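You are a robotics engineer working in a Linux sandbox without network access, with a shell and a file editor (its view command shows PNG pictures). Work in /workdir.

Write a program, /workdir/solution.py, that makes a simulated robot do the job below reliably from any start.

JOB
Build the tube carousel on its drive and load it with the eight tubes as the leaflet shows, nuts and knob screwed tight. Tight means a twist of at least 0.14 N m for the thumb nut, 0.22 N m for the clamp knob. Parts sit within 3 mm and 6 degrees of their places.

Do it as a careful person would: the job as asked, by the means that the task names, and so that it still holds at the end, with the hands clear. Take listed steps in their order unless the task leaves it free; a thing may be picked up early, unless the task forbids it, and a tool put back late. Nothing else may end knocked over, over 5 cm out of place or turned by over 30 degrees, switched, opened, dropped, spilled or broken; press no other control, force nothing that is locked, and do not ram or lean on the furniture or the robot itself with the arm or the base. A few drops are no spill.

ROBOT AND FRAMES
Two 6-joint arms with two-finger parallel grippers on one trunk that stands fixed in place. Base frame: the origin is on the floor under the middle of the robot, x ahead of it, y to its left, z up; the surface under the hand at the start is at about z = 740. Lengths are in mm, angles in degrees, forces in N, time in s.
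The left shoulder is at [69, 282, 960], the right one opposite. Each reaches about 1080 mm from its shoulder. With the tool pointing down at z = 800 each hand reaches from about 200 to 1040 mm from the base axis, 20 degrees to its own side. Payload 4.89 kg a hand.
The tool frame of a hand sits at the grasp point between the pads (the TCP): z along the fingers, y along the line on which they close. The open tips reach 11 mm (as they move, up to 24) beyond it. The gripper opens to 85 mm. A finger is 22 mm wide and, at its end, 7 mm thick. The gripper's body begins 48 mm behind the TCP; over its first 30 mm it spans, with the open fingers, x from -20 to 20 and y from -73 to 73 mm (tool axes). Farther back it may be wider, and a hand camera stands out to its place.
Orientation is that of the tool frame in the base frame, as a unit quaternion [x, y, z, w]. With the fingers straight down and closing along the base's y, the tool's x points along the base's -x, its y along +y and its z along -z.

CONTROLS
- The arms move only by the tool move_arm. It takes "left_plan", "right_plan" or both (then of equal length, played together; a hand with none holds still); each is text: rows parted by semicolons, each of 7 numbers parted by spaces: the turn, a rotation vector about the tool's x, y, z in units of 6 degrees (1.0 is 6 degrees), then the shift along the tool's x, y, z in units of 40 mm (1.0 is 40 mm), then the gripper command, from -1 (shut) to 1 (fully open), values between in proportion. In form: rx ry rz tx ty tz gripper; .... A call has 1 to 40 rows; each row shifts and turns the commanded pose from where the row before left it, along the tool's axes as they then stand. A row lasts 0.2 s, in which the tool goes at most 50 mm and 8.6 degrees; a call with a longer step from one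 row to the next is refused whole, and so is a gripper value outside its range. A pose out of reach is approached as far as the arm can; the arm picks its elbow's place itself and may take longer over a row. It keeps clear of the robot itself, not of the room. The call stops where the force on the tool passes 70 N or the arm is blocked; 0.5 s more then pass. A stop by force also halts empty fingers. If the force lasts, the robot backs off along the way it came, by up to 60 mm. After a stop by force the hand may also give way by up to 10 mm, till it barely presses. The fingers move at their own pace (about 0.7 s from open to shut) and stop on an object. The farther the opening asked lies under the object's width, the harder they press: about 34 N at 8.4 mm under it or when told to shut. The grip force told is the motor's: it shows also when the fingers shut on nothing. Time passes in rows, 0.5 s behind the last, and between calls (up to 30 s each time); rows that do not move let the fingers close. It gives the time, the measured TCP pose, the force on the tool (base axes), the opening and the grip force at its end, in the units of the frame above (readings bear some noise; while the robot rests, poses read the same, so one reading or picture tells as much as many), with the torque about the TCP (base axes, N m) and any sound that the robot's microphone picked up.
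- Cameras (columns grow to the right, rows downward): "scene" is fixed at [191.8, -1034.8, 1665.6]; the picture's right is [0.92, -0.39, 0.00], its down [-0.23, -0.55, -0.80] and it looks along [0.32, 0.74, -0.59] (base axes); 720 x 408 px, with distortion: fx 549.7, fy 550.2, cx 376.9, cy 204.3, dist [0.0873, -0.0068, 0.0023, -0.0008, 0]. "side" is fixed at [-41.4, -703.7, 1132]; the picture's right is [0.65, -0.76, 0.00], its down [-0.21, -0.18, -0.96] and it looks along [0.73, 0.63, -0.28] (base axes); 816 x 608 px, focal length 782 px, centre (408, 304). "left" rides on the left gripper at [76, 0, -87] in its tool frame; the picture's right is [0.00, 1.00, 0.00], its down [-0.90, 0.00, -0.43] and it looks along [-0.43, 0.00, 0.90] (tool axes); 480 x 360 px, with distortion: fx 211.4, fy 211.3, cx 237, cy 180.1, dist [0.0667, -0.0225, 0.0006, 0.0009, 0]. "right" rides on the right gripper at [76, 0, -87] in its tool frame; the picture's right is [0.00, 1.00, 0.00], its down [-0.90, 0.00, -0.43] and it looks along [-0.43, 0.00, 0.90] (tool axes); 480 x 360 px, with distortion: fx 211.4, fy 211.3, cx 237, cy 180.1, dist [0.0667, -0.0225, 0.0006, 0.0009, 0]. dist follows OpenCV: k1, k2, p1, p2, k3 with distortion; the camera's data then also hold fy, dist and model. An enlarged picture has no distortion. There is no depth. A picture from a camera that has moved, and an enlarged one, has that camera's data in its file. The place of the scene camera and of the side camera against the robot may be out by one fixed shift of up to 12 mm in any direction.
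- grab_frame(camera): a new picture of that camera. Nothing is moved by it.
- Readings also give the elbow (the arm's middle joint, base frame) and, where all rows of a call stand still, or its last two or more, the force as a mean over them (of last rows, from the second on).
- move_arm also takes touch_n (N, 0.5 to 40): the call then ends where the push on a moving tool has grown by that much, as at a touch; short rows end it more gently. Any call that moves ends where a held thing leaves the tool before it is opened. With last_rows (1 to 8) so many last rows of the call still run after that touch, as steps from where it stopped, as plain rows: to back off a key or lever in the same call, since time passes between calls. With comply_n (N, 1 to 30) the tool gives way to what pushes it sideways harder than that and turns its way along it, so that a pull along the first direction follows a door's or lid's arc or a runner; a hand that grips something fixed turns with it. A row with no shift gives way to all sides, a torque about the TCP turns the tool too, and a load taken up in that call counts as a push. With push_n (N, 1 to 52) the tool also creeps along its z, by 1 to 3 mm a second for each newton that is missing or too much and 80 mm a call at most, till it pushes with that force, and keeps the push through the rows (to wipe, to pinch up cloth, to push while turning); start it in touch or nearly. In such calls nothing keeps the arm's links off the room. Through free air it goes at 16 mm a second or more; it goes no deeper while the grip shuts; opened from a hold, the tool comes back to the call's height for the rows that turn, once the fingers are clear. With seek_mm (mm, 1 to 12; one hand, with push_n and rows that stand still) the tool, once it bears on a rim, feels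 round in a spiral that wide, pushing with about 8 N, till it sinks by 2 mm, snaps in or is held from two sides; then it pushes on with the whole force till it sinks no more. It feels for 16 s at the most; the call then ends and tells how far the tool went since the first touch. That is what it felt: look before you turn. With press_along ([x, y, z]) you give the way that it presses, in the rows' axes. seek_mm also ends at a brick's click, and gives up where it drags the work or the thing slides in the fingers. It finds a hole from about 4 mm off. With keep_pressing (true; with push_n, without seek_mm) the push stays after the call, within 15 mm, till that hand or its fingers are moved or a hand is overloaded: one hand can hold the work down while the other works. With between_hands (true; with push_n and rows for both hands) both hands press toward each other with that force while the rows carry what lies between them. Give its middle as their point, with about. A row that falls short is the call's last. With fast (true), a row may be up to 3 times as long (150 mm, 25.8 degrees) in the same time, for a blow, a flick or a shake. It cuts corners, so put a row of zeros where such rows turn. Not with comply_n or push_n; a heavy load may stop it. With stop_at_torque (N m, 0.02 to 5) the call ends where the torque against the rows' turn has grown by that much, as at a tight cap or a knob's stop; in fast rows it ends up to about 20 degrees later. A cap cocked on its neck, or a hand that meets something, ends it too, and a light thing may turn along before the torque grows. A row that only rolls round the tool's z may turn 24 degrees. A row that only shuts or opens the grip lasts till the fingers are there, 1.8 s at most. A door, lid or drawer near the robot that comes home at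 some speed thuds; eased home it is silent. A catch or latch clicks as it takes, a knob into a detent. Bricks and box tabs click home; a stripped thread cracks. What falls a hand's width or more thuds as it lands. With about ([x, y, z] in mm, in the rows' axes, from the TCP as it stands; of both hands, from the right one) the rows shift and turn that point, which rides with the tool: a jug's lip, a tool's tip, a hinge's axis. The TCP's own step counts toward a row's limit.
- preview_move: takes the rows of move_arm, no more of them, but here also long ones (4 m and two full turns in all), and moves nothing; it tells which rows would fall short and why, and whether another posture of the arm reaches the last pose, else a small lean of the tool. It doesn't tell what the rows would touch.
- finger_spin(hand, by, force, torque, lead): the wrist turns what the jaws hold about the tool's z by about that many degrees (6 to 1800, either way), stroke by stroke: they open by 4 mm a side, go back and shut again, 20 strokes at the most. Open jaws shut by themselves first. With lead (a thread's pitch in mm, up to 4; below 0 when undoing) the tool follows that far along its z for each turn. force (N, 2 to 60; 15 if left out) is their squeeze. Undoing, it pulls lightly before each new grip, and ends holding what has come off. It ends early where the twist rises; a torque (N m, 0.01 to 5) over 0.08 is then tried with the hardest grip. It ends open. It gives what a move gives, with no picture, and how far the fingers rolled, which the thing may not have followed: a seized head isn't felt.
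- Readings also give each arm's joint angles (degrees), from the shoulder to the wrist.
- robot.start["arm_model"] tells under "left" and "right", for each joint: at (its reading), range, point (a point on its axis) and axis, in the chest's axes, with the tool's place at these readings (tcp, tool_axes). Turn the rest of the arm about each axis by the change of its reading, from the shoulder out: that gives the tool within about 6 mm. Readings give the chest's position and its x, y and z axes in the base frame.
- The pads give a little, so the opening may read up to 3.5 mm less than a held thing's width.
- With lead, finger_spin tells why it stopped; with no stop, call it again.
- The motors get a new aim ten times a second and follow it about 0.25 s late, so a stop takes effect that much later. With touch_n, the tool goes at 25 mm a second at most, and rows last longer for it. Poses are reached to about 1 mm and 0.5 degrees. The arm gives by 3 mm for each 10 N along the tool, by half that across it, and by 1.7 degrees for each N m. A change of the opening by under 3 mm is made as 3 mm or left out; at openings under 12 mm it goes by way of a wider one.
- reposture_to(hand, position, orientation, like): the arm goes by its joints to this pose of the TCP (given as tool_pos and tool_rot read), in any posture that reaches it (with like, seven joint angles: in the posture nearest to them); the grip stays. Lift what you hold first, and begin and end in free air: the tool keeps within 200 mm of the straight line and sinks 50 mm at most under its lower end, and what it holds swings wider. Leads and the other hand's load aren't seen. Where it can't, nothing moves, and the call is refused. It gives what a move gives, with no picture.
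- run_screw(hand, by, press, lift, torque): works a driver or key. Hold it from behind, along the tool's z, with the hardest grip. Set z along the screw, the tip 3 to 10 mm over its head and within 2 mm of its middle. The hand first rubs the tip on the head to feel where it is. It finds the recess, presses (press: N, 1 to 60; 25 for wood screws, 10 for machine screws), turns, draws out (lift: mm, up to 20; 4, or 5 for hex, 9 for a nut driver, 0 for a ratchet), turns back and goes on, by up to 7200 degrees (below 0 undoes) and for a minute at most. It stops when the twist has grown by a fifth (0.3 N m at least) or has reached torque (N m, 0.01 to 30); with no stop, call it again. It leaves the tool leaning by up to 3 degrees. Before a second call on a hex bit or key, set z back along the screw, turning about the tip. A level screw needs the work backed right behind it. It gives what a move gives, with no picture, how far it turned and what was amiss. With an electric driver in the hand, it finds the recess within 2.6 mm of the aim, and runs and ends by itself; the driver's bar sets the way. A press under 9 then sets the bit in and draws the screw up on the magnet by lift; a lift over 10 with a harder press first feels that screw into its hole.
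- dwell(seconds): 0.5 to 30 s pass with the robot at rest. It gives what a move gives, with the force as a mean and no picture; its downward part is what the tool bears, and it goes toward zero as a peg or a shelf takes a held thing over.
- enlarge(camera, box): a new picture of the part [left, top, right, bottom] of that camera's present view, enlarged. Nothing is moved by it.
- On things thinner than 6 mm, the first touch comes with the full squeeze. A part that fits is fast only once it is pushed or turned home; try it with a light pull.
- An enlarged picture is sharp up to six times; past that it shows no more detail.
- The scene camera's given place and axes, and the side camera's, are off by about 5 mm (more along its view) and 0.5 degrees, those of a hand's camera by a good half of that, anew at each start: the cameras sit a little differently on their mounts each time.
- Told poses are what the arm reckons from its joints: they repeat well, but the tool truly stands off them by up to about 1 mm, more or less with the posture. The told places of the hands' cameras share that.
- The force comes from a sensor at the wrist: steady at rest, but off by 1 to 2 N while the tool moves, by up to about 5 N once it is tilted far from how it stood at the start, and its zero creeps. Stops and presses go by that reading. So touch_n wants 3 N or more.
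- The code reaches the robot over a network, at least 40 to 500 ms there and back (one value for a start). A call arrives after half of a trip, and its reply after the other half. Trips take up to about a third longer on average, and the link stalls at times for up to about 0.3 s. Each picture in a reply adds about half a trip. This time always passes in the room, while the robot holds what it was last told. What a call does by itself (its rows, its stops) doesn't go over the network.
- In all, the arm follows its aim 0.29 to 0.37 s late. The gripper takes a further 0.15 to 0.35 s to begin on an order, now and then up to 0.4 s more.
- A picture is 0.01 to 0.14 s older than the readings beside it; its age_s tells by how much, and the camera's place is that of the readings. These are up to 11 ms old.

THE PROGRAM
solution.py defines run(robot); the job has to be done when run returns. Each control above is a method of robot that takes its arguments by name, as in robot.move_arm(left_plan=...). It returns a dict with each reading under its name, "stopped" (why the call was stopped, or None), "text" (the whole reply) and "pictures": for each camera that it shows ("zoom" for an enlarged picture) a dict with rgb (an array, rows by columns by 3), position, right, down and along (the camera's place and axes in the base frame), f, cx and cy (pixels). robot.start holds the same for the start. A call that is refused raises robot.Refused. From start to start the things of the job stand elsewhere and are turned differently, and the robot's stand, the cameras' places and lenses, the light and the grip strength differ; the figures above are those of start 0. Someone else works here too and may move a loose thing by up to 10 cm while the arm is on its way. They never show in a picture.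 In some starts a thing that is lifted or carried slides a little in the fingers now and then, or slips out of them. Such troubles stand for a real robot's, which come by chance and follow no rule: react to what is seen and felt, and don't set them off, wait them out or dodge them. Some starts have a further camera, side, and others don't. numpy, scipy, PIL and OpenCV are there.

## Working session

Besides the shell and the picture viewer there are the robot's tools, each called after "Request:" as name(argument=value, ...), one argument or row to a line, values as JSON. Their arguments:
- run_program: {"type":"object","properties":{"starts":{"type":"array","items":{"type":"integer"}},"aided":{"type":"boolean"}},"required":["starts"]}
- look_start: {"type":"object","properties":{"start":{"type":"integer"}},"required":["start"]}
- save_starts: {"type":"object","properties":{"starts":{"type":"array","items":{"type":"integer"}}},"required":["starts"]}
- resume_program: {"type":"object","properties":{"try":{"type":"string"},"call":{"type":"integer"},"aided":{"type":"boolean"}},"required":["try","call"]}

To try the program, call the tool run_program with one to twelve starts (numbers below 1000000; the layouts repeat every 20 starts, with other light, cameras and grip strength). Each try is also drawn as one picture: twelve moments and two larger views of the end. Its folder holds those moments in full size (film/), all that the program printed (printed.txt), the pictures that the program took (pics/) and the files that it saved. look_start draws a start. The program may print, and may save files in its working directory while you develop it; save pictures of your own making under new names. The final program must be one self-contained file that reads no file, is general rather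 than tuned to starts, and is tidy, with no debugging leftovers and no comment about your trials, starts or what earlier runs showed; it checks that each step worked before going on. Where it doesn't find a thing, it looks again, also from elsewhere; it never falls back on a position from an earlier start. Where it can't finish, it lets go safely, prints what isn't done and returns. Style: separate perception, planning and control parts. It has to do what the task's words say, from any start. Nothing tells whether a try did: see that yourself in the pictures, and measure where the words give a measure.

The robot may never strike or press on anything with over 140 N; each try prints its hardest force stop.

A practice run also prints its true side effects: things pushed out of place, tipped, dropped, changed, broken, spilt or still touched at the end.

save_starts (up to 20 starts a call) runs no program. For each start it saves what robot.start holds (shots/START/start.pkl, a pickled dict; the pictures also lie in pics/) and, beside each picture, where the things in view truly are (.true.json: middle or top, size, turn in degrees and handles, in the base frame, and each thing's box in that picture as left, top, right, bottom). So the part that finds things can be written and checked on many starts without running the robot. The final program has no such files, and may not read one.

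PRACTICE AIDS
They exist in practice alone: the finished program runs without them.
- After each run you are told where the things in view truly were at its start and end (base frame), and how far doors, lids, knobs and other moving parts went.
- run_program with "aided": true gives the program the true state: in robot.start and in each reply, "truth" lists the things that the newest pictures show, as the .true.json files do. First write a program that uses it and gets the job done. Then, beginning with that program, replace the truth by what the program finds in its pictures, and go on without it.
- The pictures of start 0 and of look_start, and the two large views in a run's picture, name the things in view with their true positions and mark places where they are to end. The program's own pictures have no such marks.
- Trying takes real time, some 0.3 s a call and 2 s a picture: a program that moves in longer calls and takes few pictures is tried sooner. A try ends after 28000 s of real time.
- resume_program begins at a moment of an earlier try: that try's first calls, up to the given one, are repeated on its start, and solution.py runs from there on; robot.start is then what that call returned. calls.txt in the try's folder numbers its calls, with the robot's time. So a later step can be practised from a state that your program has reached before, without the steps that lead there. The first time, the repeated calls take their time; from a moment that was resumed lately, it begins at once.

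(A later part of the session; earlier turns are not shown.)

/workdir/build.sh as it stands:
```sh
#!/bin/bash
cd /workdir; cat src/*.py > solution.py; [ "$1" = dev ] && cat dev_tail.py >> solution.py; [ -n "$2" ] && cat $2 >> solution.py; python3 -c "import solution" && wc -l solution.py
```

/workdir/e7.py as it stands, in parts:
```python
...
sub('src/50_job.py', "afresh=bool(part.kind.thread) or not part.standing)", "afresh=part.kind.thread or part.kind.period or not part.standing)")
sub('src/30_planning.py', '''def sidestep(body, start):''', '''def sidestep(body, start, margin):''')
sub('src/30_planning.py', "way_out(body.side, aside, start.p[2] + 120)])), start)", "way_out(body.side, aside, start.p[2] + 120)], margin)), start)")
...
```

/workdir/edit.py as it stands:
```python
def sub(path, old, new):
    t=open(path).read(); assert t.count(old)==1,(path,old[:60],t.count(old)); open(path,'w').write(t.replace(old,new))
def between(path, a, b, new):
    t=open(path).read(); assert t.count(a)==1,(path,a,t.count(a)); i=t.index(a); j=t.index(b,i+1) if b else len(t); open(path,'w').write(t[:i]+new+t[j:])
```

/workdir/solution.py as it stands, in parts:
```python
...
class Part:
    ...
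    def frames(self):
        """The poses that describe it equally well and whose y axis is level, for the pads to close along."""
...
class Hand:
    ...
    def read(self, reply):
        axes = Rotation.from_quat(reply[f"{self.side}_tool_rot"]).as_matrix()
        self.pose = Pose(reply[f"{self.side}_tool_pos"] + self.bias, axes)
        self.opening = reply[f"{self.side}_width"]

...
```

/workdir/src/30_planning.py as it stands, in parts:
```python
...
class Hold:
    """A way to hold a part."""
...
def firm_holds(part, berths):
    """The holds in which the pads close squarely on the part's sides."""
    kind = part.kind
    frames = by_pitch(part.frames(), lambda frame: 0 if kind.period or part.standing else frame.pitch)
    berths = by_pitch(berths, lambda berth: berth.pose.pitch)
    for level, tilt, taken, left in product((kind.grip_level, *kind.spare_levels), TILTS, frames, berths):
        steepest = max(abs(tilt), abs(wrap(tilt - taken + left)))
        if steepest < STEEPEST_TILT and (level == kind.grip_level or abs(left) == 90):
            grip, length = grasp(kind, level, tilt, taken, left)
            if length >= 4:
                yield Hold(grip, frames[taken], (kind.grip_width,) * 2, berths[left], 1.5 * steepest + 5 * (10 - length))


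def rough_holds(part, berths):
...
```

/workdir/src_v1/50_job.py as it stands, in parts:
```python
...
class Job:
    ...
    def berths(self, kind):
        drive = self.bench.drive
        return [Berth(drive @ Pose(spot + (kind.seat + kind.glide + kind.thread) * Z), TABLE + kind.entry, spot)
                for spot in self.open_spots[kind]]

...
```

```bash
cd /workdir && PYTHONPATH=. python3 - <<'E'
from edit import sub
sub('src/30_planning.py','''            if length >= 4:
                yield Hold(grip, frames[taken], (kind.grip_width,) * 2, berths[left], 1.5 * steepest + 5 * (10 - length))
''','''            if length >= 4:
                cost = 1.5 * steepest + 5 * (10 - length)
                yield Hold(grip, frames[taken], (kind.grip_width,) * 2, berths[left], cost)
''')
E
awk 'length>120{print FILENAME": "FNR}' src/*; ./build.sh; python3 -m pyflakes solution.py 2>&1 | head; python3 - <<'E'
import ast,re
s=open('/workdir/solution.py').read()
t=ast.parse(s)
names=set()
for n in ast.walk(t):
    if isinstance(n,(ast.FunctionDef,ast.ClassDef)): names.add(n.name)
    if isinstance(n,ast.ImportFrom):
        for a in n.names: names.add(a.name)
for n in t.body:
    if isinstance(n,ast.Assign):
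        for x in ast.walk(n.targets[0]):
            if isinstance(x,ast.Name): names.add(x.id)
print([n for n in names if len(re.findall(r'\b'+n+r'\b',s))<2])
E
cp -r src src_v3; ./build.sh dev
```

```text
1985 solution.py
python3.13: No module named pyflakes
['__matmul__']
2110 solution.py
```

Request:
run_program(
  starts=[20,21,22,23,24,25,26,27,28,29,30,31],
)

```text
start 20: the program ran to its end; ended at 1329 s after 560 calls; force stops 0; side effects: none; picture: runs/024_start20/film.png
truly, at the start (base frame, mm): thrust ring middle [506.0, -94.0, 746.0], turned -76.0 degrees; lower disc middle [642.0, 231.0, 772.0], turned -94.0 degrees; upper disc middle [693.0, -253.0, 751.0], turned -90.0 degrees; spacer middle [764.0, 434.0, 760.0], turned 144.0 degrees; spacer middle [946.0, 157.0, 760.0], turned 164.0 degrees; spacer middle [712.0, 436.0, 760.0], turned -96.0 degrees; spacer middle [931.0, 347.0, 760.0], turned -76.0 degrees; cream-capped saline tube middle [805.0, 300.0, 794.0], turned -90.0 degrees; cream-capped saline tube middle [853.0, 250.0, 794.0], turned -90.0 degrees; blue-capped broth tube middle [805.0, 200.0, 794.0], turned -90.0 degrees; blue-capped broth tube middle [853.0, 150.0, 794.0], turned -90.0 degrees; blue-capped broth tube middle [805.0, 250.0, 794.0], turned -90.0 degrees; blue-capped broth tube middle [853.0, 300.0, 794.0], turned -90.0 degrees; cream-capped saline tube middle [853.0, 200.0, 794.0], turned -90.0 degrees; cream-capped saline tube middle [805.0, 150.0, 794.0], turned -90.0 degrees; thumb nut middle [440.0, -33.0, 747.0], turned 14.0 degrees
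truly, at the end (base frame, mm): thrust ring middle [664.0, -10.0, 782.0], turned -65.0 degrees; lower disc middle [664.0, -10.0, 820.0], turned -91.0 degrees; upper disc middle [664.0, -11.0, 847.0], turned -90.0 degrees; spacer middle [629.0, 26.0, 816.0], turned 82.0 degrees; spacer middle [699.0, -46.0, 816.0], turned -166.0 degrees; spacer middle [628.0, -46.0, 816.0], turned -111.0 degrees; spacer middle [700.0, 25.0, 816.0], turned -61.0 degrees; cream-capped saline tube middle [692.0, -79.0, 842.0], turned -119.0 degrees; cream-capped saline tube middle [635.0, -79.0, 842.0], turned -120.0 degrees; blue-capped broth tube middle [693.0, 58.0, 842.0], turned -60.0 degrees; blue-capped broth tube middle [636.0, 58.0, 842.0], turned -60.0 degrees; blue-capped broth tube middle [732.0, 17.0, 842.0], turned -60.0 degrees; blue-capped broth tube middle [595.0, 18.0, 842.0], turned -164.0 degrees; cream-capped saline tube middle [596.0, -38.0, 842.0], turned -75.0 degrees; cream-capped saline tube middle [732.0, -39.0, 842.0], turned -105.0 degrees; thumb nut middle [700.0, 25.0, 847.0], turned -18.0 degrees
The carousel is built, tightened and loaded.

start 21: the program ran to its end; ended at 1342 s after 573 calls; force stops 0; side effects: none; picture: runs/024_start21/film.png
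truly, at the start (base frame, mm): thrust ring middle [425.0, 24.0, 746.0], turned -40.0 degrees; lower disc middle [660.0, 285.0, 772.0], turned -101.0 degrees; upper disc middle [697.0, -174.0, 751.0], turned -91.0 degrees; spacer middle [514.0, -19.0, 760.0], turned 47.0 degrees; spacer middle [995.0, 330.0, 760.0], turned -46.0 degrees; spacer middle [594.0, 422.0, 760.0], turned 50.0 degrees; spacer middle [702.0, 555.0, 760.0], turned -98.0 degrees; cream-capped saline tube middle [805.0, 350.0, 794.0], turned -90.0 degrees; cream-capped saline tube middle [853.0, 300.0, 794.0], turned -90.0 degrees; blue-capped broth tube middle [805.0, 250.0, 794.0], turned -90.0 degrees; blue-capped broth tube middle [853.0, 200.0, 794.0], turned -90.0 degrees; blue-capped broth tube middle [805.0, 300.0, 794.0], turned -90.0 degrees; blue-capped broth tube middle [853.0, 350.0, 794.0], turned -90.0 degrees; cream-capped saline tube middle [853.0, 250.0, 794.0], turned -90.0 degrees; cream-capped saline tube middle [805.0, 200.0, 794.0], turned -90.0 degrees; thumb nut middle [561.0, -45.0, 747.0], turned 22.0 degrees
truly, at the end (base frame, mm): thrust ring middle [663.0, 40.0, 782.0], turned -30.0 degrees; lower disc middle [664.0, 40.0, 820.0], turned -91.0 degrees; upper disc middle [664.0, 40.0, 847.0], turned -91.0 degrees; spacer middle [628.0, 5.0, 816.0], turned 48.0 degrees; spacer middle [700.0, 74.0, 816.0], turned -2.0 degrees; spacer middle [629.0, 76.0, 816.0], turned 17.0 degrees; spacer middle [698.0, 3.0, 816.0], turned -69.0 degrees; cream-capped saline tube middle [691.0, -30.0, 842.0], turned -121.0 degrees; cream-capped saline tube middle [635.0, -28.0, 842.0], turned -120.0 degrees; blue-capped broth tube middle [693.0, 107.0, 842.0], turned -62.0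 degrees; blue-capped broth tube middle [637.0, 108.0, 842.0], turned -62.0 degrees; blue-capped broth tube middle [733.0, 67.0, 842.0], turned -149.0 degrees; blue-capped broth tube middle [597.0, 69.0, 842.0], turned -150.0 degrees; cream-capped saline tube middle [595.0, 13.0, 842.0], turned -75.0 degrees; cream-capped saline tube middle [732.0, 11.0, 842.0], turned -106.0 degrees; thumb nut middle [700.0, 74.0, 847.0], turned -7.0 degrees
The carousel is built, tightened and loaded.

start 22: the program ran to its end; ended at 1493 s after 632 calls; force stops 0; side effects: none; picture: runs/024_start22/film.png
truly, at the start (base frame, mm): thrust ring middle [487.0, 322.0, 746.0], turned -108.0 degrees; lower disc middle [671.0, 250.0, 772.0], turned -92.0 degrees; upper disc middle [717.0, -159.0, 751.0], turned -87.0 degrees; spacer middle [703.0, 410.0, 760.0], turned 137.0 degrees; spacer middle [635.0, 521.0, 760.0], turned -32.0 degrees; spacer middle [908.0, 440.0, 760.0], turned -71.0 degrees; spacer middle [503.0, 111.0, 760.0], turned 129.0 degrees; cream-capped saline tube middle [805.0, 350.0, 794.0], turned -90.0 degrees; cream-capped saline tube middle [853.0, 300.0, 794.0], turned -90.0 degrees; blue-capped broth tube middle [805.0, 250.0, 794.0], turned -90.0 degrees; blue-capped broth tube middle [853.0, 200.0, 794.0], turned -90.0 degrees; blue-capped broth tube middle [805.0, 300.0, 794.0], turned -90.0 degrees; blue-capped broth tube middle [853.0, 350.0, 794.0], turned -90.0 degrees; cream-capped saline tube middle [853.0, 250.0, 794.0], turned -90.0 degrees; cream-capped saline tube middle [805.0, 200.0, 794.0], turned -90.0 degrees; thumb nut middle [737.0, -294.0, 747.0], turned -80.0 degrees
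truly, at the end (base frame, mm): thrust ring middle [664.0, 40.0, 782.0], turned -117.0 degrees; lower disc middle [664.0, 40.0, 820.0], turned -90.0 degrees; upper disc middle [663.0, 40.0, 847.0], turned -90.0 degrees; spacer middle [699.0, 75.0, 816.0], turned 136.0 degrees; spacer middle [628.0, 75.0, 816.0], turned -91.0 degrees; spacer middle [699.0, 4.0, 816.0], turned -116.0 degrees; spacer middle [628.0, 4.0, 816.0], turned 159.0 degrees; cream-capped saline tube middle [635.0, -29.0, 842.0], turned -100.0 degrees; cream-capped saline tube middle [595.0, 12.0, 842.0], turned -120.0 degrees; blue-capped broth tube middle [692.0, 108.0, 842.0], turned -60.0 degrees; blue-capped broth tube middle [635.0, 108.0, 842.0], turned -60.0 degrees; blue-capped broth tube middle [732.0, 69.0, 842.0], turned -150.0 degrees; blue-capped broth tube middle [596.0, 69.0, 842.0], turned -150.0 degrees; cream-capped saline tube middle [692.0, -28.0, 842.0], turned -75.0 degrees; cream-capped saline tube middle [732.0, 12.0, 842.0], turned -105.0 degrees; thumb nut middle [629.0, 4.0, 847.0], turned -67.0 degrees
Setback: the cream-capped tube doesn't sit in its place.
Setback: the cream-capped tube doesn't go into its place.
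The carousel is built, tightened and loaded.

start 23: the program ran to its end; ended at 1250 s after 568 calls; force stops 0; side effects: none; picture: runs/024_start23/film.png
truly, at the start (base frame, mm): thrust ring middle [604.0, 420.0, 746.0], turned 156.0 degrees; lower disc middle [583.0, 230.0, 772.0], turned -88.0 degrees; upper disc middle [643.0, -233.0, 751.0], turned -76.0 degrees; spacer middle [446.0, 94.0, 760.0], turned -78.0 degrees; spacer middle [504.0, 429.0, 760.0], turned -160.0 degrees; spacer middle [827.0, 423.0, 760.0], turned 158.0 degrees; spacer middle [665.0, 367.0, 760.0], turned -96.0 degrees; cream-capped saline tube middle [755.0, 300.0, 794.0], turned -90.0 degrees; cream-capped saline tube middle [803.0, 250.0, 794.0], turned -90.0 degrees; blue-capped broth tube middle [755.0, 200.0, 794.0], turned -90.0 degrees; blue-capped broth tube middle [803.0, 150.0, 794.0], turned -90.0 degrees; blue-capped broth tube middle [755.0, 250.0, 794.0], turned -90.0 degrees; blue-capped broth tube middle [803.0, 300.0, 794.0], turned -90.0 degrees; cream-capped saline tube middle [803.0, 200.0, 794.0], turned -90.0 degrees; cream-capped saline tube middle [755.0, 150.0, 794.0], turned -90.0 degrees; thumb nut middle [469.0, -253.0, 747.0], turned 26.0 degrees
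truly, at the end (base frame, mm): thrust ring middle [614.0, -9.0, 782.0], turned 108.0 degrees; lower disc middle [614.0, -10.0, 820.0], turned -90.0 degrees; upper disc middle [614.0, -11.0, 847.0], turned -90.0 degrees; spacer middle [649.0, -45.0, 816.0], turned -78.0 degrees; spacer middle [578.0, 25.0, 816.0], turned 170.0 degrees; spacer middle [578.0, -46.0, 816.0], turned 144.0 degrees; spacer middle [649.0, 25.0, 816.0], turned -96.0 degrees; cream-capped saline tube middle [643.0, -78.0, 842.0], turned -119.0 degrees; cream-capped saline tube middle [586.0, -78.0, 842.0], turned -120.0 degrees; blue-capped broth tube middle [643.0, 58.0, 842.0], turned -60.0 degrees; blue-capped broth tube middle [585.0, 58.0, 842.0], turned -60.0 degrees; blue-capped broth tube middle [682.0, 18.0, 842.0], turned -60.0 degrees; blue-capped broth tube middle [546.0, 18.0, 842.0], turned -165.0 degrees; cream-capped saline tube middle [546.0, -38.0, 842.0], turned -75.0 degrees; cream-capped saline tube middle [683.0, -39.0, 842.0], turned -105.0 degrees; thumb nut middle [579.0, 25.0, 847.0], turned 51.0 degrees
Setback: the thumb nut isn't where it was thought to be.
The carousel is built, tightened and loaded.

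start 24: the program ran to its end; ended at 1362 s after 602 calls; force stops 0; side effects: none; picture: runs/024_start24/film.png
truly, at the start (base frame, mm): thrust ring middle [410.0, -129.0, 746.0], turned 20.0 degrees; lower disc middle [583.0, 189.0, 772.0], turned -76.0 degrees; upper disc middle [668.0, -424.0, 751.0], turned 3.0 degrees; spacer middle [388.0, 40.0, 760.0], turned -148.0 degrees; spacer middle [680.0, 414.0, 760.0], turned -70.0 degrees; spacer middle [397.0, 285.0, 760.0], turned 77.0 degrees; spacer middle [866.0, 141.0, 760.0], turned -105.0 degrees; cream-capped saline tube middle [755.0, 300.0, 794.0], turned -90.0 degrees; cream-capped saline tube middle [803.0, 250.0, 794.0], turned -90.0 degrees; blue-capped broth tube middle [755.0, 200.0, 794.0], turned -90.0 degrees; blue-capped broth tube middle [803.0, 150.0, 794.0], turned -90.0 degrees; blue-capped broth tube middle [755.0, 250.0, 794.0], turned -90.0 degrees; blue-capped broth tube middle [803.0, 300.0, 794.0], turned -90.0 degrees; cream-capped saline tube middle [803.0, 200.0, 794.0], turned -90.0 degrees; cream-capped saline tube middle [755.0, 150.0, 794.0], turned -90.0 degrees; thumb nut middle [502.0, -185.0, 747.0], turned -155.0 degrees
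truly, at the end (base frame, mm): thrust ring middle [614.0, -9.0, 782.0], turned 17.0 degrees; lower disc middle [614.0, -10.0, 820.0], turned -90.0 degrees; upper disc middle [614.0, -10.0, 847.0], turned 0.0 degrees; spacer middle [579.0, -46.0, 816.0], turned -103.0 degrees; spacer middle [649.0, 25.0, 816.0], turned -39.0 degrees; spacer middle [579.0, 25.0, 816.0], turned 46.0 degrees; cream-capped saline tube middle [642.0, -79.0, 842.0], turned -121.0 degrees; cream-capped saline tube middle [586.0, -79.0, 842.0], turned -120.0 degrees; blue-capped broth tube middle [586.0, 58.0, 842.0], turned -22.0 degrees; blue-capped broth tube middle [682.0, 18.0, 842.0], turned -60.0 degrees; blue-capped broth tube middle [642.0, 57.0, 842.0], turned -60.0 degrees; blue-capped broth tube middle [545.0, 18.0, 842.0], turned -165.0 degrees; cream-capped saline tube middle [546.0, -38.0, 842.0], turned -75.0 degrees; cream-capped saline tube middle [682.0, -39.0, 842.0], turned -106.0 degrees; thumb nut middle [649.0, -45.0, 847.0], turned -150.0 degrees; thumb nut middle [649.0, 25.0, 847.0], turned -26.0 degrees
Setback: the blue-capped tube doesn't go into its place.
The carousel is built, tightened and loaded.

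start 25: the program ran to its end; ended at 1399 s after 619 calls; force stops 0; side effects: none; picture: runs/024_start25/film.png
truly, at the start (base frame, mm): thrust ring middle [591.0, 387.0, 746.0], turned 83.0 degrees; lower disc middle [607.0, 208.0, 772.0], turned -85.0 degrees; upper disc middle [558.0, -225.0, 751.0], turned -89.0 degrees; spacer middle [885.0, 341.0, 760.0], turned -33.0 degrees; spacer middle [718.0, 67.0, 760.0], turned -123.0 degrees; spacer middle [446.0, 176.0, 760.0], turned 103.0 degrees; spacer middle [925.0, 163.0, 760.0], turned -34.0 degrees; cream-capped saline tube middle [755.0, 300.0, 794.0], turned -90.0 degrees; cream-capped saline tube middle [803.0, 250.0, 794.0], turned -90.0 degrees; blue-capped broth tube middle [755.0, 200.0, 794.0], turned -90.0 degrees; blue-capped broth tube middle [803.0, 150.0, 794.0], turned -90.0 degrees; blue-capped broth tube middle [755.0, 250.0, 794.0], turned -90.0 degrees; blue-capped broth tube middle [803.0, 300.0, 794.0], turned -90.0 degrees; cream-capped saline tube middle [803.0, 200.0, 794.0], turned -90.0 degrees; cream-capped saline tube middle [755.0, 150.0, 794.0], turned -90.0 degrees; thumb nut middle [576.0, -369.0, 747.0], turned -139.0 degrees
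truly, at the end (base frame, mm): thrust ring middle [614.0, -11.0, 782.0], turned 80.0 degrees; lower disc middle [614.0, -10.0, 820.0], turned -90.0 degrees; upper disc middle [614.0, -10.0, 847.0], turned -90.0 degrees; spacer middle [649.0, 25.0, 816.0], turned -18.0 degrees; spacer middle [578.0, -46.0, 816.0], turned 27.0 degrees; spacer middle [578.0, 25.0, 816.0], turned 80.0 degrees; spacer middle [649.0, -45.0, 816.0], turned -110.0 degrees; cream-capped saline tube middle [642.0, -78.0, 842.0], turned -121.0 degrees; cream-capped saline tube middle [585.0, -79.0, 842.0], turned -120.0 degrees; blue-capped broth tube middle [642.0, 58.0, 842.0], turned -61.0 degrees; blue-capped broth tube middle [586.0, 58.0, 842.0], turned -61.0 degrees; blue-capped broth tube middle [682.0, 18.0, 842.0], turned -61.0 degrees; blue-capped broth tube middle [546.0, 18.0, 842.0], turned -165.0 degrees; cream-capped saline tube middle [545.0, -39.0, 842.0], turned -75.0 degrees; cream-capped saline tube middle [682.0, -39.0, 842.0], turned -105.0 degrees; thumb nut middle [649.0, 25.0, 847.0], turned -121.0 degrees
Setback: the thumb nut isn't where it was thought to be.
Setback: the thumb nut isn't where it was thought to be.
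The carousel is built, tightened and loaded.

start 26: the program ran to its end; ended at 1403 s after 573 calls; force stops 0; side effects: none; picture: runs/024_start26/film.png
truly, at the start (base frame, mm): thrust ring middle [399.0, 119.0, 746.0], turned -14.0 degrees; lower disc middle [582.0, 218.0, 772.0], turned 155.0 degrees; upper disc middle [656.0, -239.0, 751.0], turned -93.0 degrees; spacer middle [766.0, 377.0, 760.0], turned 126.0 degrees; spacer middle [433.0, 324.0, 760.0], turned -177.0 degrees; spacer middle [854.0, 393.0, 760.0], turned 105.0 degrees; spacer middle [658.0, 433.0, 760.0], turned 139.0 degrees; cream-capped saline tube middle [755.0, 300.0, 794.0], turned -90.0 degrees; cream-capped saline tube middle [803.0, 250.0, 794.0], turned -90.0 degrees; blue-capped broth tube middle [755.0, 200.0, 794.0], turned -90.0 degrees; blue-capped broth tube middle [803.0, 150.0, 794.0], turned -90.0 degrees; blue-capped broth tube middle [755.0, 250.0, 794.0], turned -90.0 degrees; blue-capped broth tube middle [803.0, 300.0, 794.0], turned -90.0 degrees; cream-capped saline tube middle [803.0, 200.0, 794.0], turned -90.0 degrees; cream-capped saline tube middle [755.0, 150.0, 794.0], turned -90.0 degrees; thumb nut middle [583.0, -387.0, 747.0], turned -170.0 degrees
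truly, at the end (base frame, mm): thrust ring middle [615.0, -10.0, 782.0], turned -17.0 degrees; lower disc middle [614.0, -10.0, 820.0], turned 180.0 degrees; upper disc middle [613.0, -10.0, 847.0], turned -90.0 degrees; spacer middle [649.0, 25.0, 816.0], turned -174.0 degrees; spacer middle [579.0, 25.0, 816.0], turned 168.0 degrees; spacer middle [649.0, -45.0, 816.0], turned 59.0 degrees; spacer middle [578.0, -46.0, 816.0], turned 126.0 degrees; cream-capped saline tube middle [641.0, -79.0, 842.0], turned -120.0 degrees; cream-capped saline tube middle [586.0, -78.0, 842.0], turned -120.0 degrees; blue-capped broth tube middle [642.0, 58.0, 842.0], turned -60.0 degrees; blue-capped broth tube middle [586.0, 58.0, 842.0], turned -61.0 degrees; blue-capped broth tube middle [682.0, 18.0, 842.0], turned -60.0 degrees; blue-capped broth tube middle [546.0, 19.0, 842.0], turned -165.0 degrees; cream-capped saline tube middle [545.0, -38.0, 842.0], turned -75.0 degrees; cream-capped saline tube middle [682.0, -39.0, 842.0], turned -109.0 degrees; thumb nut middle [578.0, -45.0, 847.0], turned -148.0 degrees
The carousel is built, tightened and loaded.

start 27: the program ran to its end; ended at 1490 s after 589 calls; force stops 0; side effects: none; picture: runs/024_start27/film.png
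truly, at the start (base frame, mm): thrust ring middle [527.0, 112.0, 746.0], turned 135.0 degrees; lower disc middle [666.0, 254.0, 772.0], turned -90.0 degrees; upper disc middle [715.0, -150.0, 751.0], turned -81.0 degrees; spacer middle [925.0, 435.0, 760.0], turned -80.0 degrees; spacer middle [793.0, 123.0, 760.0], turned 21.0 degrees; spacer middle [646.0, 386.0, 760.0], turned -119.0 degrees; spacer middle [451.0, 88.0, 760.0], turned -106.0 degrees; cream-capped saline tube middle [805.0, 350.0, 794.0], turned -90.0 degrees; cream-capped saline tube middle [853.0, 300.0, 794.0], turned -90.0 degrees; blue-capped broth tube middle [805.0, 250.0, 794.0], turned -90.0 degrees; blue-capped broth tube middle [853.0, 200.0, 794.0], turned -90.0 degrees; blue-capped broth tube middle [805.0, 300.0, 794.0], turned -90.0 degrees; blue-capped broth tube middle [853.0, 350.0, 794.0], turned -90.0 degrees; cream-capped saline tube middle [853.0, 250.0, 794.0], turned -90.0 degrees; cream-capped saline tube middle [805.0, 200.0, 794.0], turned -90.0 degrees; thumb nut middle [757.0, 73.0, 747.0], turned 54.0 degrees
truly, at the end (base frame, mm): thrust ring middle [665.0, 41.0, 782.0], turned 135.0 degrees; lower disc middle [664.0, 40.0, 820.0], turned -90.0 degrees; upper disc middle [664.0, 40.0, 847.0], turned -90.0 degrees; spacer middle [700.0, 5.0, 816.0], turned -110.0 degrees; spacer middle [629.0, 5.0, 816.0], turned 81.0 degrees; spacer middle [700.0, 76.0, 816.0], turned -120.0 degrees; spacer middle [628.0, 75.0, 816.0], turned -91.0 degrees; cream-capped saline tube middle [692.0, -29.0, 842.0], turned -120.0 degrees; cream-capped saline tube middle [636.0, -28.0, 842.0], turned -120.0 degrees; blue-capped broth tube middle [691.0, 108.0, 842.0], turned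 -59.0 degrees; blue-capped broth tube middle [636.0, 108.0, 842.0], turned -60.0 degrees; blue-capped broth tube middle [732.0, 68.0, 842.0], turned -150.0 degrees; blue-capped broth tube middle [595.0, 69.0, 842.0], turned -151.0 degrees; cream-capped saline tube middle [595.0, 12.0, 842.0], turned -76.0 degrees; cream-capped saline tube middle [732.0, 12.0, 842.0], turned -106.0 degrees; thumb nut middle [628.0, 75.0, 847.0], turned -168.0 degrees
The carousel is built, tightened and loaded.

start 28: the program ran to its end; ended at 1676 s after 724 calls; force stops 0; side effects: none; picture: runs/024_start28/film.png
truly, at the start (base frame, mm): thrust ring middle [457.0, -117.0, 746.0], turned 56.0 degrees; lower disc middle [636.0, 206.0, 772.0], turned -90.0 degrees; upper disc middle [699.0, -195.0, 751.0], turned -83.0 degrees; spacer middle [649.0, 388.0, 760.0], turned 31.0 degrees; spacer middle [555.0, 368.0, 760.0], turned 26.0 degrees; spacer middle [447.0, 300.0, 760.0], turned 29.0 degrees; spacer middle [974.0, 71.0, 760.0], turned -56.0 degrees; cream-capped saline tube middle [805.0, 300.0, 794.0], turned -90.0 degrees; cream-capped saline tube middle [853.0, 250.0, 794.0], turned -90.0 degrees; blue-capped broth tube middle [805.0, 200.0, 794.0], turned -90.0 degrees; blue-capped broth tube middle [853.0, 150.0, 794.0], turned -90.0 degrees; blue-capped broth tube middle [805.0, 250.0, 794.0], turned -90.0 degrees; blue-capped broth tube middle [853.0, 300.0, 794.0], turned -90.0 degrees; cream-capped saline tube middle [853.0, 200.0, 794.0], turned -90.0 degrees; cream-capped saline tube middle [805.0, 150.0, 794.0], turned -90.0 degrees; thumb nut middle [486.0, 0.0, 747.0], turned -141.0 degrees
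truly, at the end (base frame, mm): thrust ring middle [665.0, -10.0, 782.0], turned 77.0 degrees; lower disc middle [664.0, -10.0, 820.0], turned -90.0 degrees; upper disc middle [664.0, -10.0, 847.0], turned -90.0 degrees; spacer middle [699.0, 26.0, 816.0], turned 32.0 degrees; spacer middle [700.0, -45.0, 816.0], turned -19.0 degrees; spacer middle [629.0, 25.0, 816.0], turned -2.0 degrees; spacer middle [628.0, -46.0, 816.0], turned 19.0 degrees; cream-capped saline tube middle [732.0, -38.0, 842.0], turned -124.0 degrees; cream-capped saline tube middle [596.0, -38.0, 842.0], turned -101.0 degrees; blue-capped broth tube middle [691.0, 58.0, 842.0], turned -60.0 degrees; blue-capped broth tube middle [636.0, 59.0, 842.0], turned -60.0 degrees; blue-capped broth tube middle [732.0, 19.0, 842.0], turned -60.0 degrees; blue-capped broth tube middle [595.0, 18.0, 842.0], turned -165.0 degrees; cream-capped saline tube middle [692.0, -78.0, 842.0], turned -76.0 degrees; cream-capped saline tube middle [636.0, -78.0, 842.0], turned -86.0 degrees; thumb nut middle [629.0, 25.0, 847.0], turned -144.0 degrees
Setback: the cream-capped tube doesn't sit in its place.
Setback: the cream-capped tube doesn't go into its place.
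Setback: the cream-capped tube doesn't sit in its place.
Setback: the cream-capped tube doesn't go into its place.
The carousel is built, tightened and loaded.

start 29: the program ran to its end; ended at 1365 s after 589 calls; force stops 0; side effects: none; picture: runs/024_start29/film.png
truly, at the start (base frame, mm): thrust ring middle [369.0, -37.0, 746.0], turned -8.0 degrees; lower disc middle [612.0, 240.0, 772.0], turned -96.0 degrees; upper disc middle [624.0, -205.0, 751.0], turned -93.0 degrees; spacer middle [394.0, 175.0, 760.0], turned 164.0 degrees; spacer middle [421.0, 16.0, 760.0], turned 30.0 degrees; spacer middle [636.0, 478.0, 760.0], turned 90.0 degrees; spacer middle [393.0, 87.0, 760.0], turned 55.0 degrees; cream-capped saline tube middle [755.0, 300.0, 794.0], turned -90.0 degrees; cream-capped saline tube middle [803.0, 250.0, 794.0], turned -90.0 degrees; blue-capped broth tube middle [755.0, 200.0, 794.0], turned -90.0 degrees; blue-capped broth tube middle [803.0, 150.0, 794.0], turned -90.0 degrees; blue-capped broth tube middle [755.0, 250.0, 794.0], turned -90.0 degrees; blue-capped broth tube middle [803.0, 300.0, 794.0], turned -90.0 degrees; cream-capped saline tube middle [803.0, 200.0, 794.0], turned -90.0 degrees; cream-capped saline tube middle [755.0, 150.0, 794.0], turned -90.0 degrees; thumb nut middle [608.0, -436.0, 747.0], turned 163.0 degrees
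truly, at the end (base frame, mm): thrust ring middle [613.0, -10.0, 782.0], turned 11.0 degrees; lower disc middle [614.0, -10.0, 820.0], turned -90.0 degrees; upper disc middle [614.0, -10.0, 847.0], turned -90.0 degrees; spacer middle [579.0, 26.0, 816.0], turned 148.0 degrees; spacer middle [649.0, -45.0, 816.0], turned 31.0 degrees; spacer middle [650.0, 25.0, 816.0], turned 150.0 degrees; spacer middle [578.0, -45.0, 816.0], turned 99.0 degrees; cream-capped saline tube middle [642.0, -79.0, 842.0], turned -120.0 degrees; cream-capped saline tube middle [586.0, -78.0, 842.0], turned -119.0 degrees; blue-capped broth tube middle [642.0, 59.0, 842.0], turned -61.0 degrees; blue-capped broth tube middle [585.0, 59.0, 842.0], turned -74.0 degrees; blue-capped broth tube middle [682.0, 19.0, 842.0], turned -60.0 degrees; blue-capped broth tube middle [545.0, 18.0, 842.0], turned -165.0 degrees; cream-capped saline tube middle [545.0, -39.0, 842.0], turned -75.0 degrees; cream-capped saline tube middle [682.0, -38.0, 842.0], turned -105.0 degrees; thumb nut middle [579.0, 25.0, 847.0], turned -165.0 degrees
Setback: the fingers closed to 31.8 mm, not on the thrust ring.
The carousel is built, tightened and loaded.

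start 30: the program ran to its end; ended at 1282 s after 554 calls; force stops 0; side effects: none; picture: runs/024_start30/film.png
truly, at the start (base frame, mm): thrust ring middle [408.0, 153.0, 746.0], turned -165.0 degrees; lower disc middle [623.0, 187.0, 772.0], turned -86.0 degrees; upper disc middle [594.0, -271.0, 751.0], turned -1.0 degrees; spacer middle [860.0, 436.0, 760.0], turned 108.0 degrees; spacer middle [528.0, 351.0, 760.0], turned -34.0 degrees; spacer middle [489.0, 204.0, 760.0], turned -7.0 degrees; spacer middle [584.0, 391.0, 760.0], turned 76.0 degrees; cream-capped saline tube middle [755.0, 300.0, 794.0], turned -90.0 degrees; cream-capped saline tube middle [803.0, 250.0, 794.0], turned -90.0 degrees; blue-capped broth tube middle [755.0, 200.0, 794.0], turned -90.0 degrees; blue-capped broth tube middle [803.0, 150.0, 794.0], turned -90.0 degrees; blue-capped broth tube middle [755.0, 250.0, 794.0], turned -90.0 degrees; blue-capped broth tube middle [803.0, 300.0, 794.0], turned -90.0 degrees; cream-capped saline tube middle [803.0, 200.0, 794.0], turned -90.0 degrees; cream-capped saline tube middle [755.0, 150.0, 794.0], turned -90.0 degrees; thumb nut middle [672.0, -124.0, 747.0], turned 94.0 degrees
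truly, at the end (base frame, mm): thrust ring middle [614.0, -10.0, 782.0], turned -179.0 degrees; lower disc middle [614.0, -10.0, 820.0], turned -91.0 degrees; upper disc middle [614.0, -10.0, 847.0], turned -1.0 degrees; spacer middle [578.0, -45.0, 816.0], turned 82.0 degrees; spacer middle [579.0, 26.0, 816.0], turned -79.0 degrees; spacer middle [649.0, -47.0, 816.0], turned -23.0 degrees; spacer middle [650.0, 24.0, 816.0], turned 79.0 degrees; cream-capped saline tube middle [642.0, -79.0, 842.0], turned -120.0 degrees; cream-capped saline tube middle [585.0, -78.0, 842.0], turned -121.0 degrees; blue-capped broth tube middle [643.0, 57.0, 842.0], turned -61.0 degrees; blue-capped broth tube middle [587.0, 58.0, 842.0], turned -60.0 degrees; blue-capped broth tube middle [683.0, 17.0, 842.0], turned -57.0 degrees; blue-capped broth tube middle [547.0, 19.0, 842.0], turned -165.0 degrees; cream-capped saline tube middle [546.0, -38.0, 842.0], turned -75.0 degrees; cream-capped saline tube middle [682.0, -39.0, 842.0], turned -105.0 degrees; thumb nut middle [649.0, -46.0, 847.0], turned -15.0 degrees
The carousel is built, tightened and loaded.

start 31: the program ran to its end; ended at 1440 s after 629 calls; force stops 0; side effects: none; picture: runs/024_start31/film.png
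truly, at the start (base frame, mm): thrust ring middle [753.0, -95.0, 746.0], turned 71.0 degrees; lower disc middle [666.0, 186.0, 772.0], turned -82.0 degrees; upper disc middle [663.0, -257.0, 751.0], turned 168.0 degrees; spacer middle [578.0, 327.0, 760.0], turned -159.0 degrees; spacer middle [756.0, 322.0, 760.0], turned 79.0 degrees; spacer middle [518.0, 142.0, 760.0], turned -14.0 degrees; spacer middle [943.0, 246.0, 760.0], turned 134.0 degrees; cream-capped saline tube middle [805.0, 300.0, 794.0], turned -90.0 degrees; cream-capped saline tube middle [853.0, 250.0, 794.0], turned -90.0 degrees; blue-capped broth tube middle [805.0, 200.0, 794.0], turned -90.0 degrees; blue-capped broth tube middle [853.0, 150.0, 794.0], turned -90.0 degrees; blue-capped broth tube middle [805.0, 250.0, 794.0], turned -90.0 degrees; blue-capped broth tube middle [853.0, 300.0, 794.0], turned -90.0 degrees; cream-capped saline tube middle [853.0, 200.0, 794.0], turned -90.0 degrees; cream-capped saline tube middle [805.0, 150.0, 794.0], turned -90.0 degrees; thumb nut middle [528.0, -53.0, 747.0], turned 59.0 degrees
truly, at the end (base frame, mm): thrust ring middle [665.0, -10.0, 782.0], turned 115.0 degrees; lower disc middle [664.0, -10.0, 820.0], turned -90.0 degrees; upper disc middle [664.0, -11.0, 847.0], turned 180.0 degrees; spacer middle [629.0, 25.0, 816.0], turned 171.0 degrees; spacer middle [699.0, -46.0, 816.0], turned 47.0 degrees; spacer middle [700.0, 25.0, 816.0], turned 15.0 degrees; spacer middle [628.0, -46.0, 816.0], turned 132.0 degrees; cream-capped saline tube middle [693.0, -78.0, 842.0], turned -125.0 degrees; cream-capped saline tube middle [635.0, -79.0, 842.0], turned -120.0 degrees; blue-capped broth tube middle [693.0, 57.0, 842.0], turned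 -61.0 degrees; blue-capped broth tube middle [732.0, 17.0, 842.0], turned -60.0 degrees; blue-capped broth tube middle [636.0, 58.0, 842.0], turned -68.0 degrees; blue-capped broth tube middle [596.0, 18.0, 842.0], turned -165.0 degrees; cream-capped saline tube middle [596.0, -38.0, 842.0], turned -75.0 degrees; cream-capped saline tube middle [732.0, -40.0, 842.0], turned -105.0 degrees; thumb nut middle [700.0, 25.0, 847.0], turned 75.0 degrees
Setback: the thumb nut isn't where it was thought to be.
Setback: the thumb nut slipped out of the fingers.
Setback: the blue-capped tube slipped out of the fingers.
The carousel is built, tightened and loaded.
```

```bash
cd /workdir; grep -n "SETBACK\|CRASH" runs/024_*/trace.txt | cut -c1-170; cat f.sh; cat ov.py | head -20
```

```text
runs/024_start22/trace.txt:707:543 1285 SETBACK the cream-capped tube doesn't sit in its place
runs/024_start22/trace.txt:754:575 1381 SETBACK the cream-capped tube doesn't go into its place
runs/024_start23/trace.txt:307:228 454 SETBACK the thumb nut isn't where it was thought to be
runs/024_start24/trace.txt:602:471 1121 SETBACK the blue-capped tube doesn't go into its place
runs/024_start25/trace.txt:123:92 156 SETBACK the thumb nut isn't where it was thought to be
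runs/024_start25/trace.txt:499:361 839 SETBACK the thumb nut isn't where it was thought to be
runs/024_start28/trace.txt:684:526 1232 SETBACK the cream-capped tube doesn't sit in its place
runs/024_start28/trace.txt:732:559 1327 SETBACK the cream-capped tube doesn't go into its place
runs/024_start28/trace.txt:743:566 1340 SETBACK the cream-capped tube isn't where it was thought to be
runs/024_start28/trace.txt:892:664 1537 SETBACK the cream-capped tube doesn't sit in its place
runs/024_start28/trace.txt:941:698 1632 SETBACK the cream-capped tube doesn't go into its place
runs/024_start29/trace.txt:87:79 117 SETBACK the fingers closed to 31.8 mm, not on the thrust ring
runs/024_start31/trace.txt:135:95 164 SETBACK the thumb nut isn't where it was thought to be
runs/024_start31/trace.txt:299:196 398 SETBACK the thumb nut slipped out of the fingers
runs/024_start31/trace.txt:712:514 1224 SETBACK the blue-capped tube slipped out of the fingers
#!/bin/bash
awk -v a=$2 -v b=$3 '$1>=a && $1<=b' runs/$1/trace.txt | sed -E 's/ +/ /g; s/-capped//; s/array//g; s/stopped in row ([0-9]+).*changed by/stop \1/; s/\{.touch_n.: ([0-9.]+)\}/T\1/' | grep -v "SCAN\|EMPTY\|SEARCH\|ADVANCE" | cut -c1-${4:-150}
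import sys,pickle,cv2,numpy as np
# ov.py run_start out cols scale call[:tag-substring] ...   (call = overlay; 'p123' = raw picture of call 123)
def load(run): return pickle.load(open(f'/workdir/runs/{run}/rec.pkl','rb'))
def calls(log): return [None]+[e for e in log if e[0]!='overlay']
if __name__=='__main__':
    run,out,cols,scale=sys.argv[1],sys.argv[2],int(sys.argv[3]),float(sys.argv[4]); ims=[]; cache={}
    for a in sys.argv[5:]:
        if '_start' in a: run=a; continue
        if run not in cache: cache[run]=load(run)[1]
        log=cache[run]
        if a[0]=='p':
            e=calls(log)[int(a[1:])]
            for c,p in e[2]['pictures'].items():
                im=cv2.imdecode(p['jpg'],1)[:,:,::-1].copy(); cv2.putText(im,a,(4,14),0,.5,(0,255,255),1); ims.append(im)
        else:
            n,_,tag=a.partition(':')
            ims+=[cv2.imdecode(e[2],1) for e in log if e[0]=='overlay' and e[1][0]==int(n) and tag in e[1][1] and not e[1][1].startswith('state')]
    ims=[cv2.resize(im,(int(480*scale),int(360*scale)),interpolation=cv2.INTER_AREA) for im in ims]
    while len(ims)%cols: ims.append(np.zeros_like(ims[0]))
    cv2.imwrite('/workdir/view/'+out+'.png',np.vstack([np.hstack(ims[i:i+cols]) for i in range(0,len(ims),cols)]))
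```

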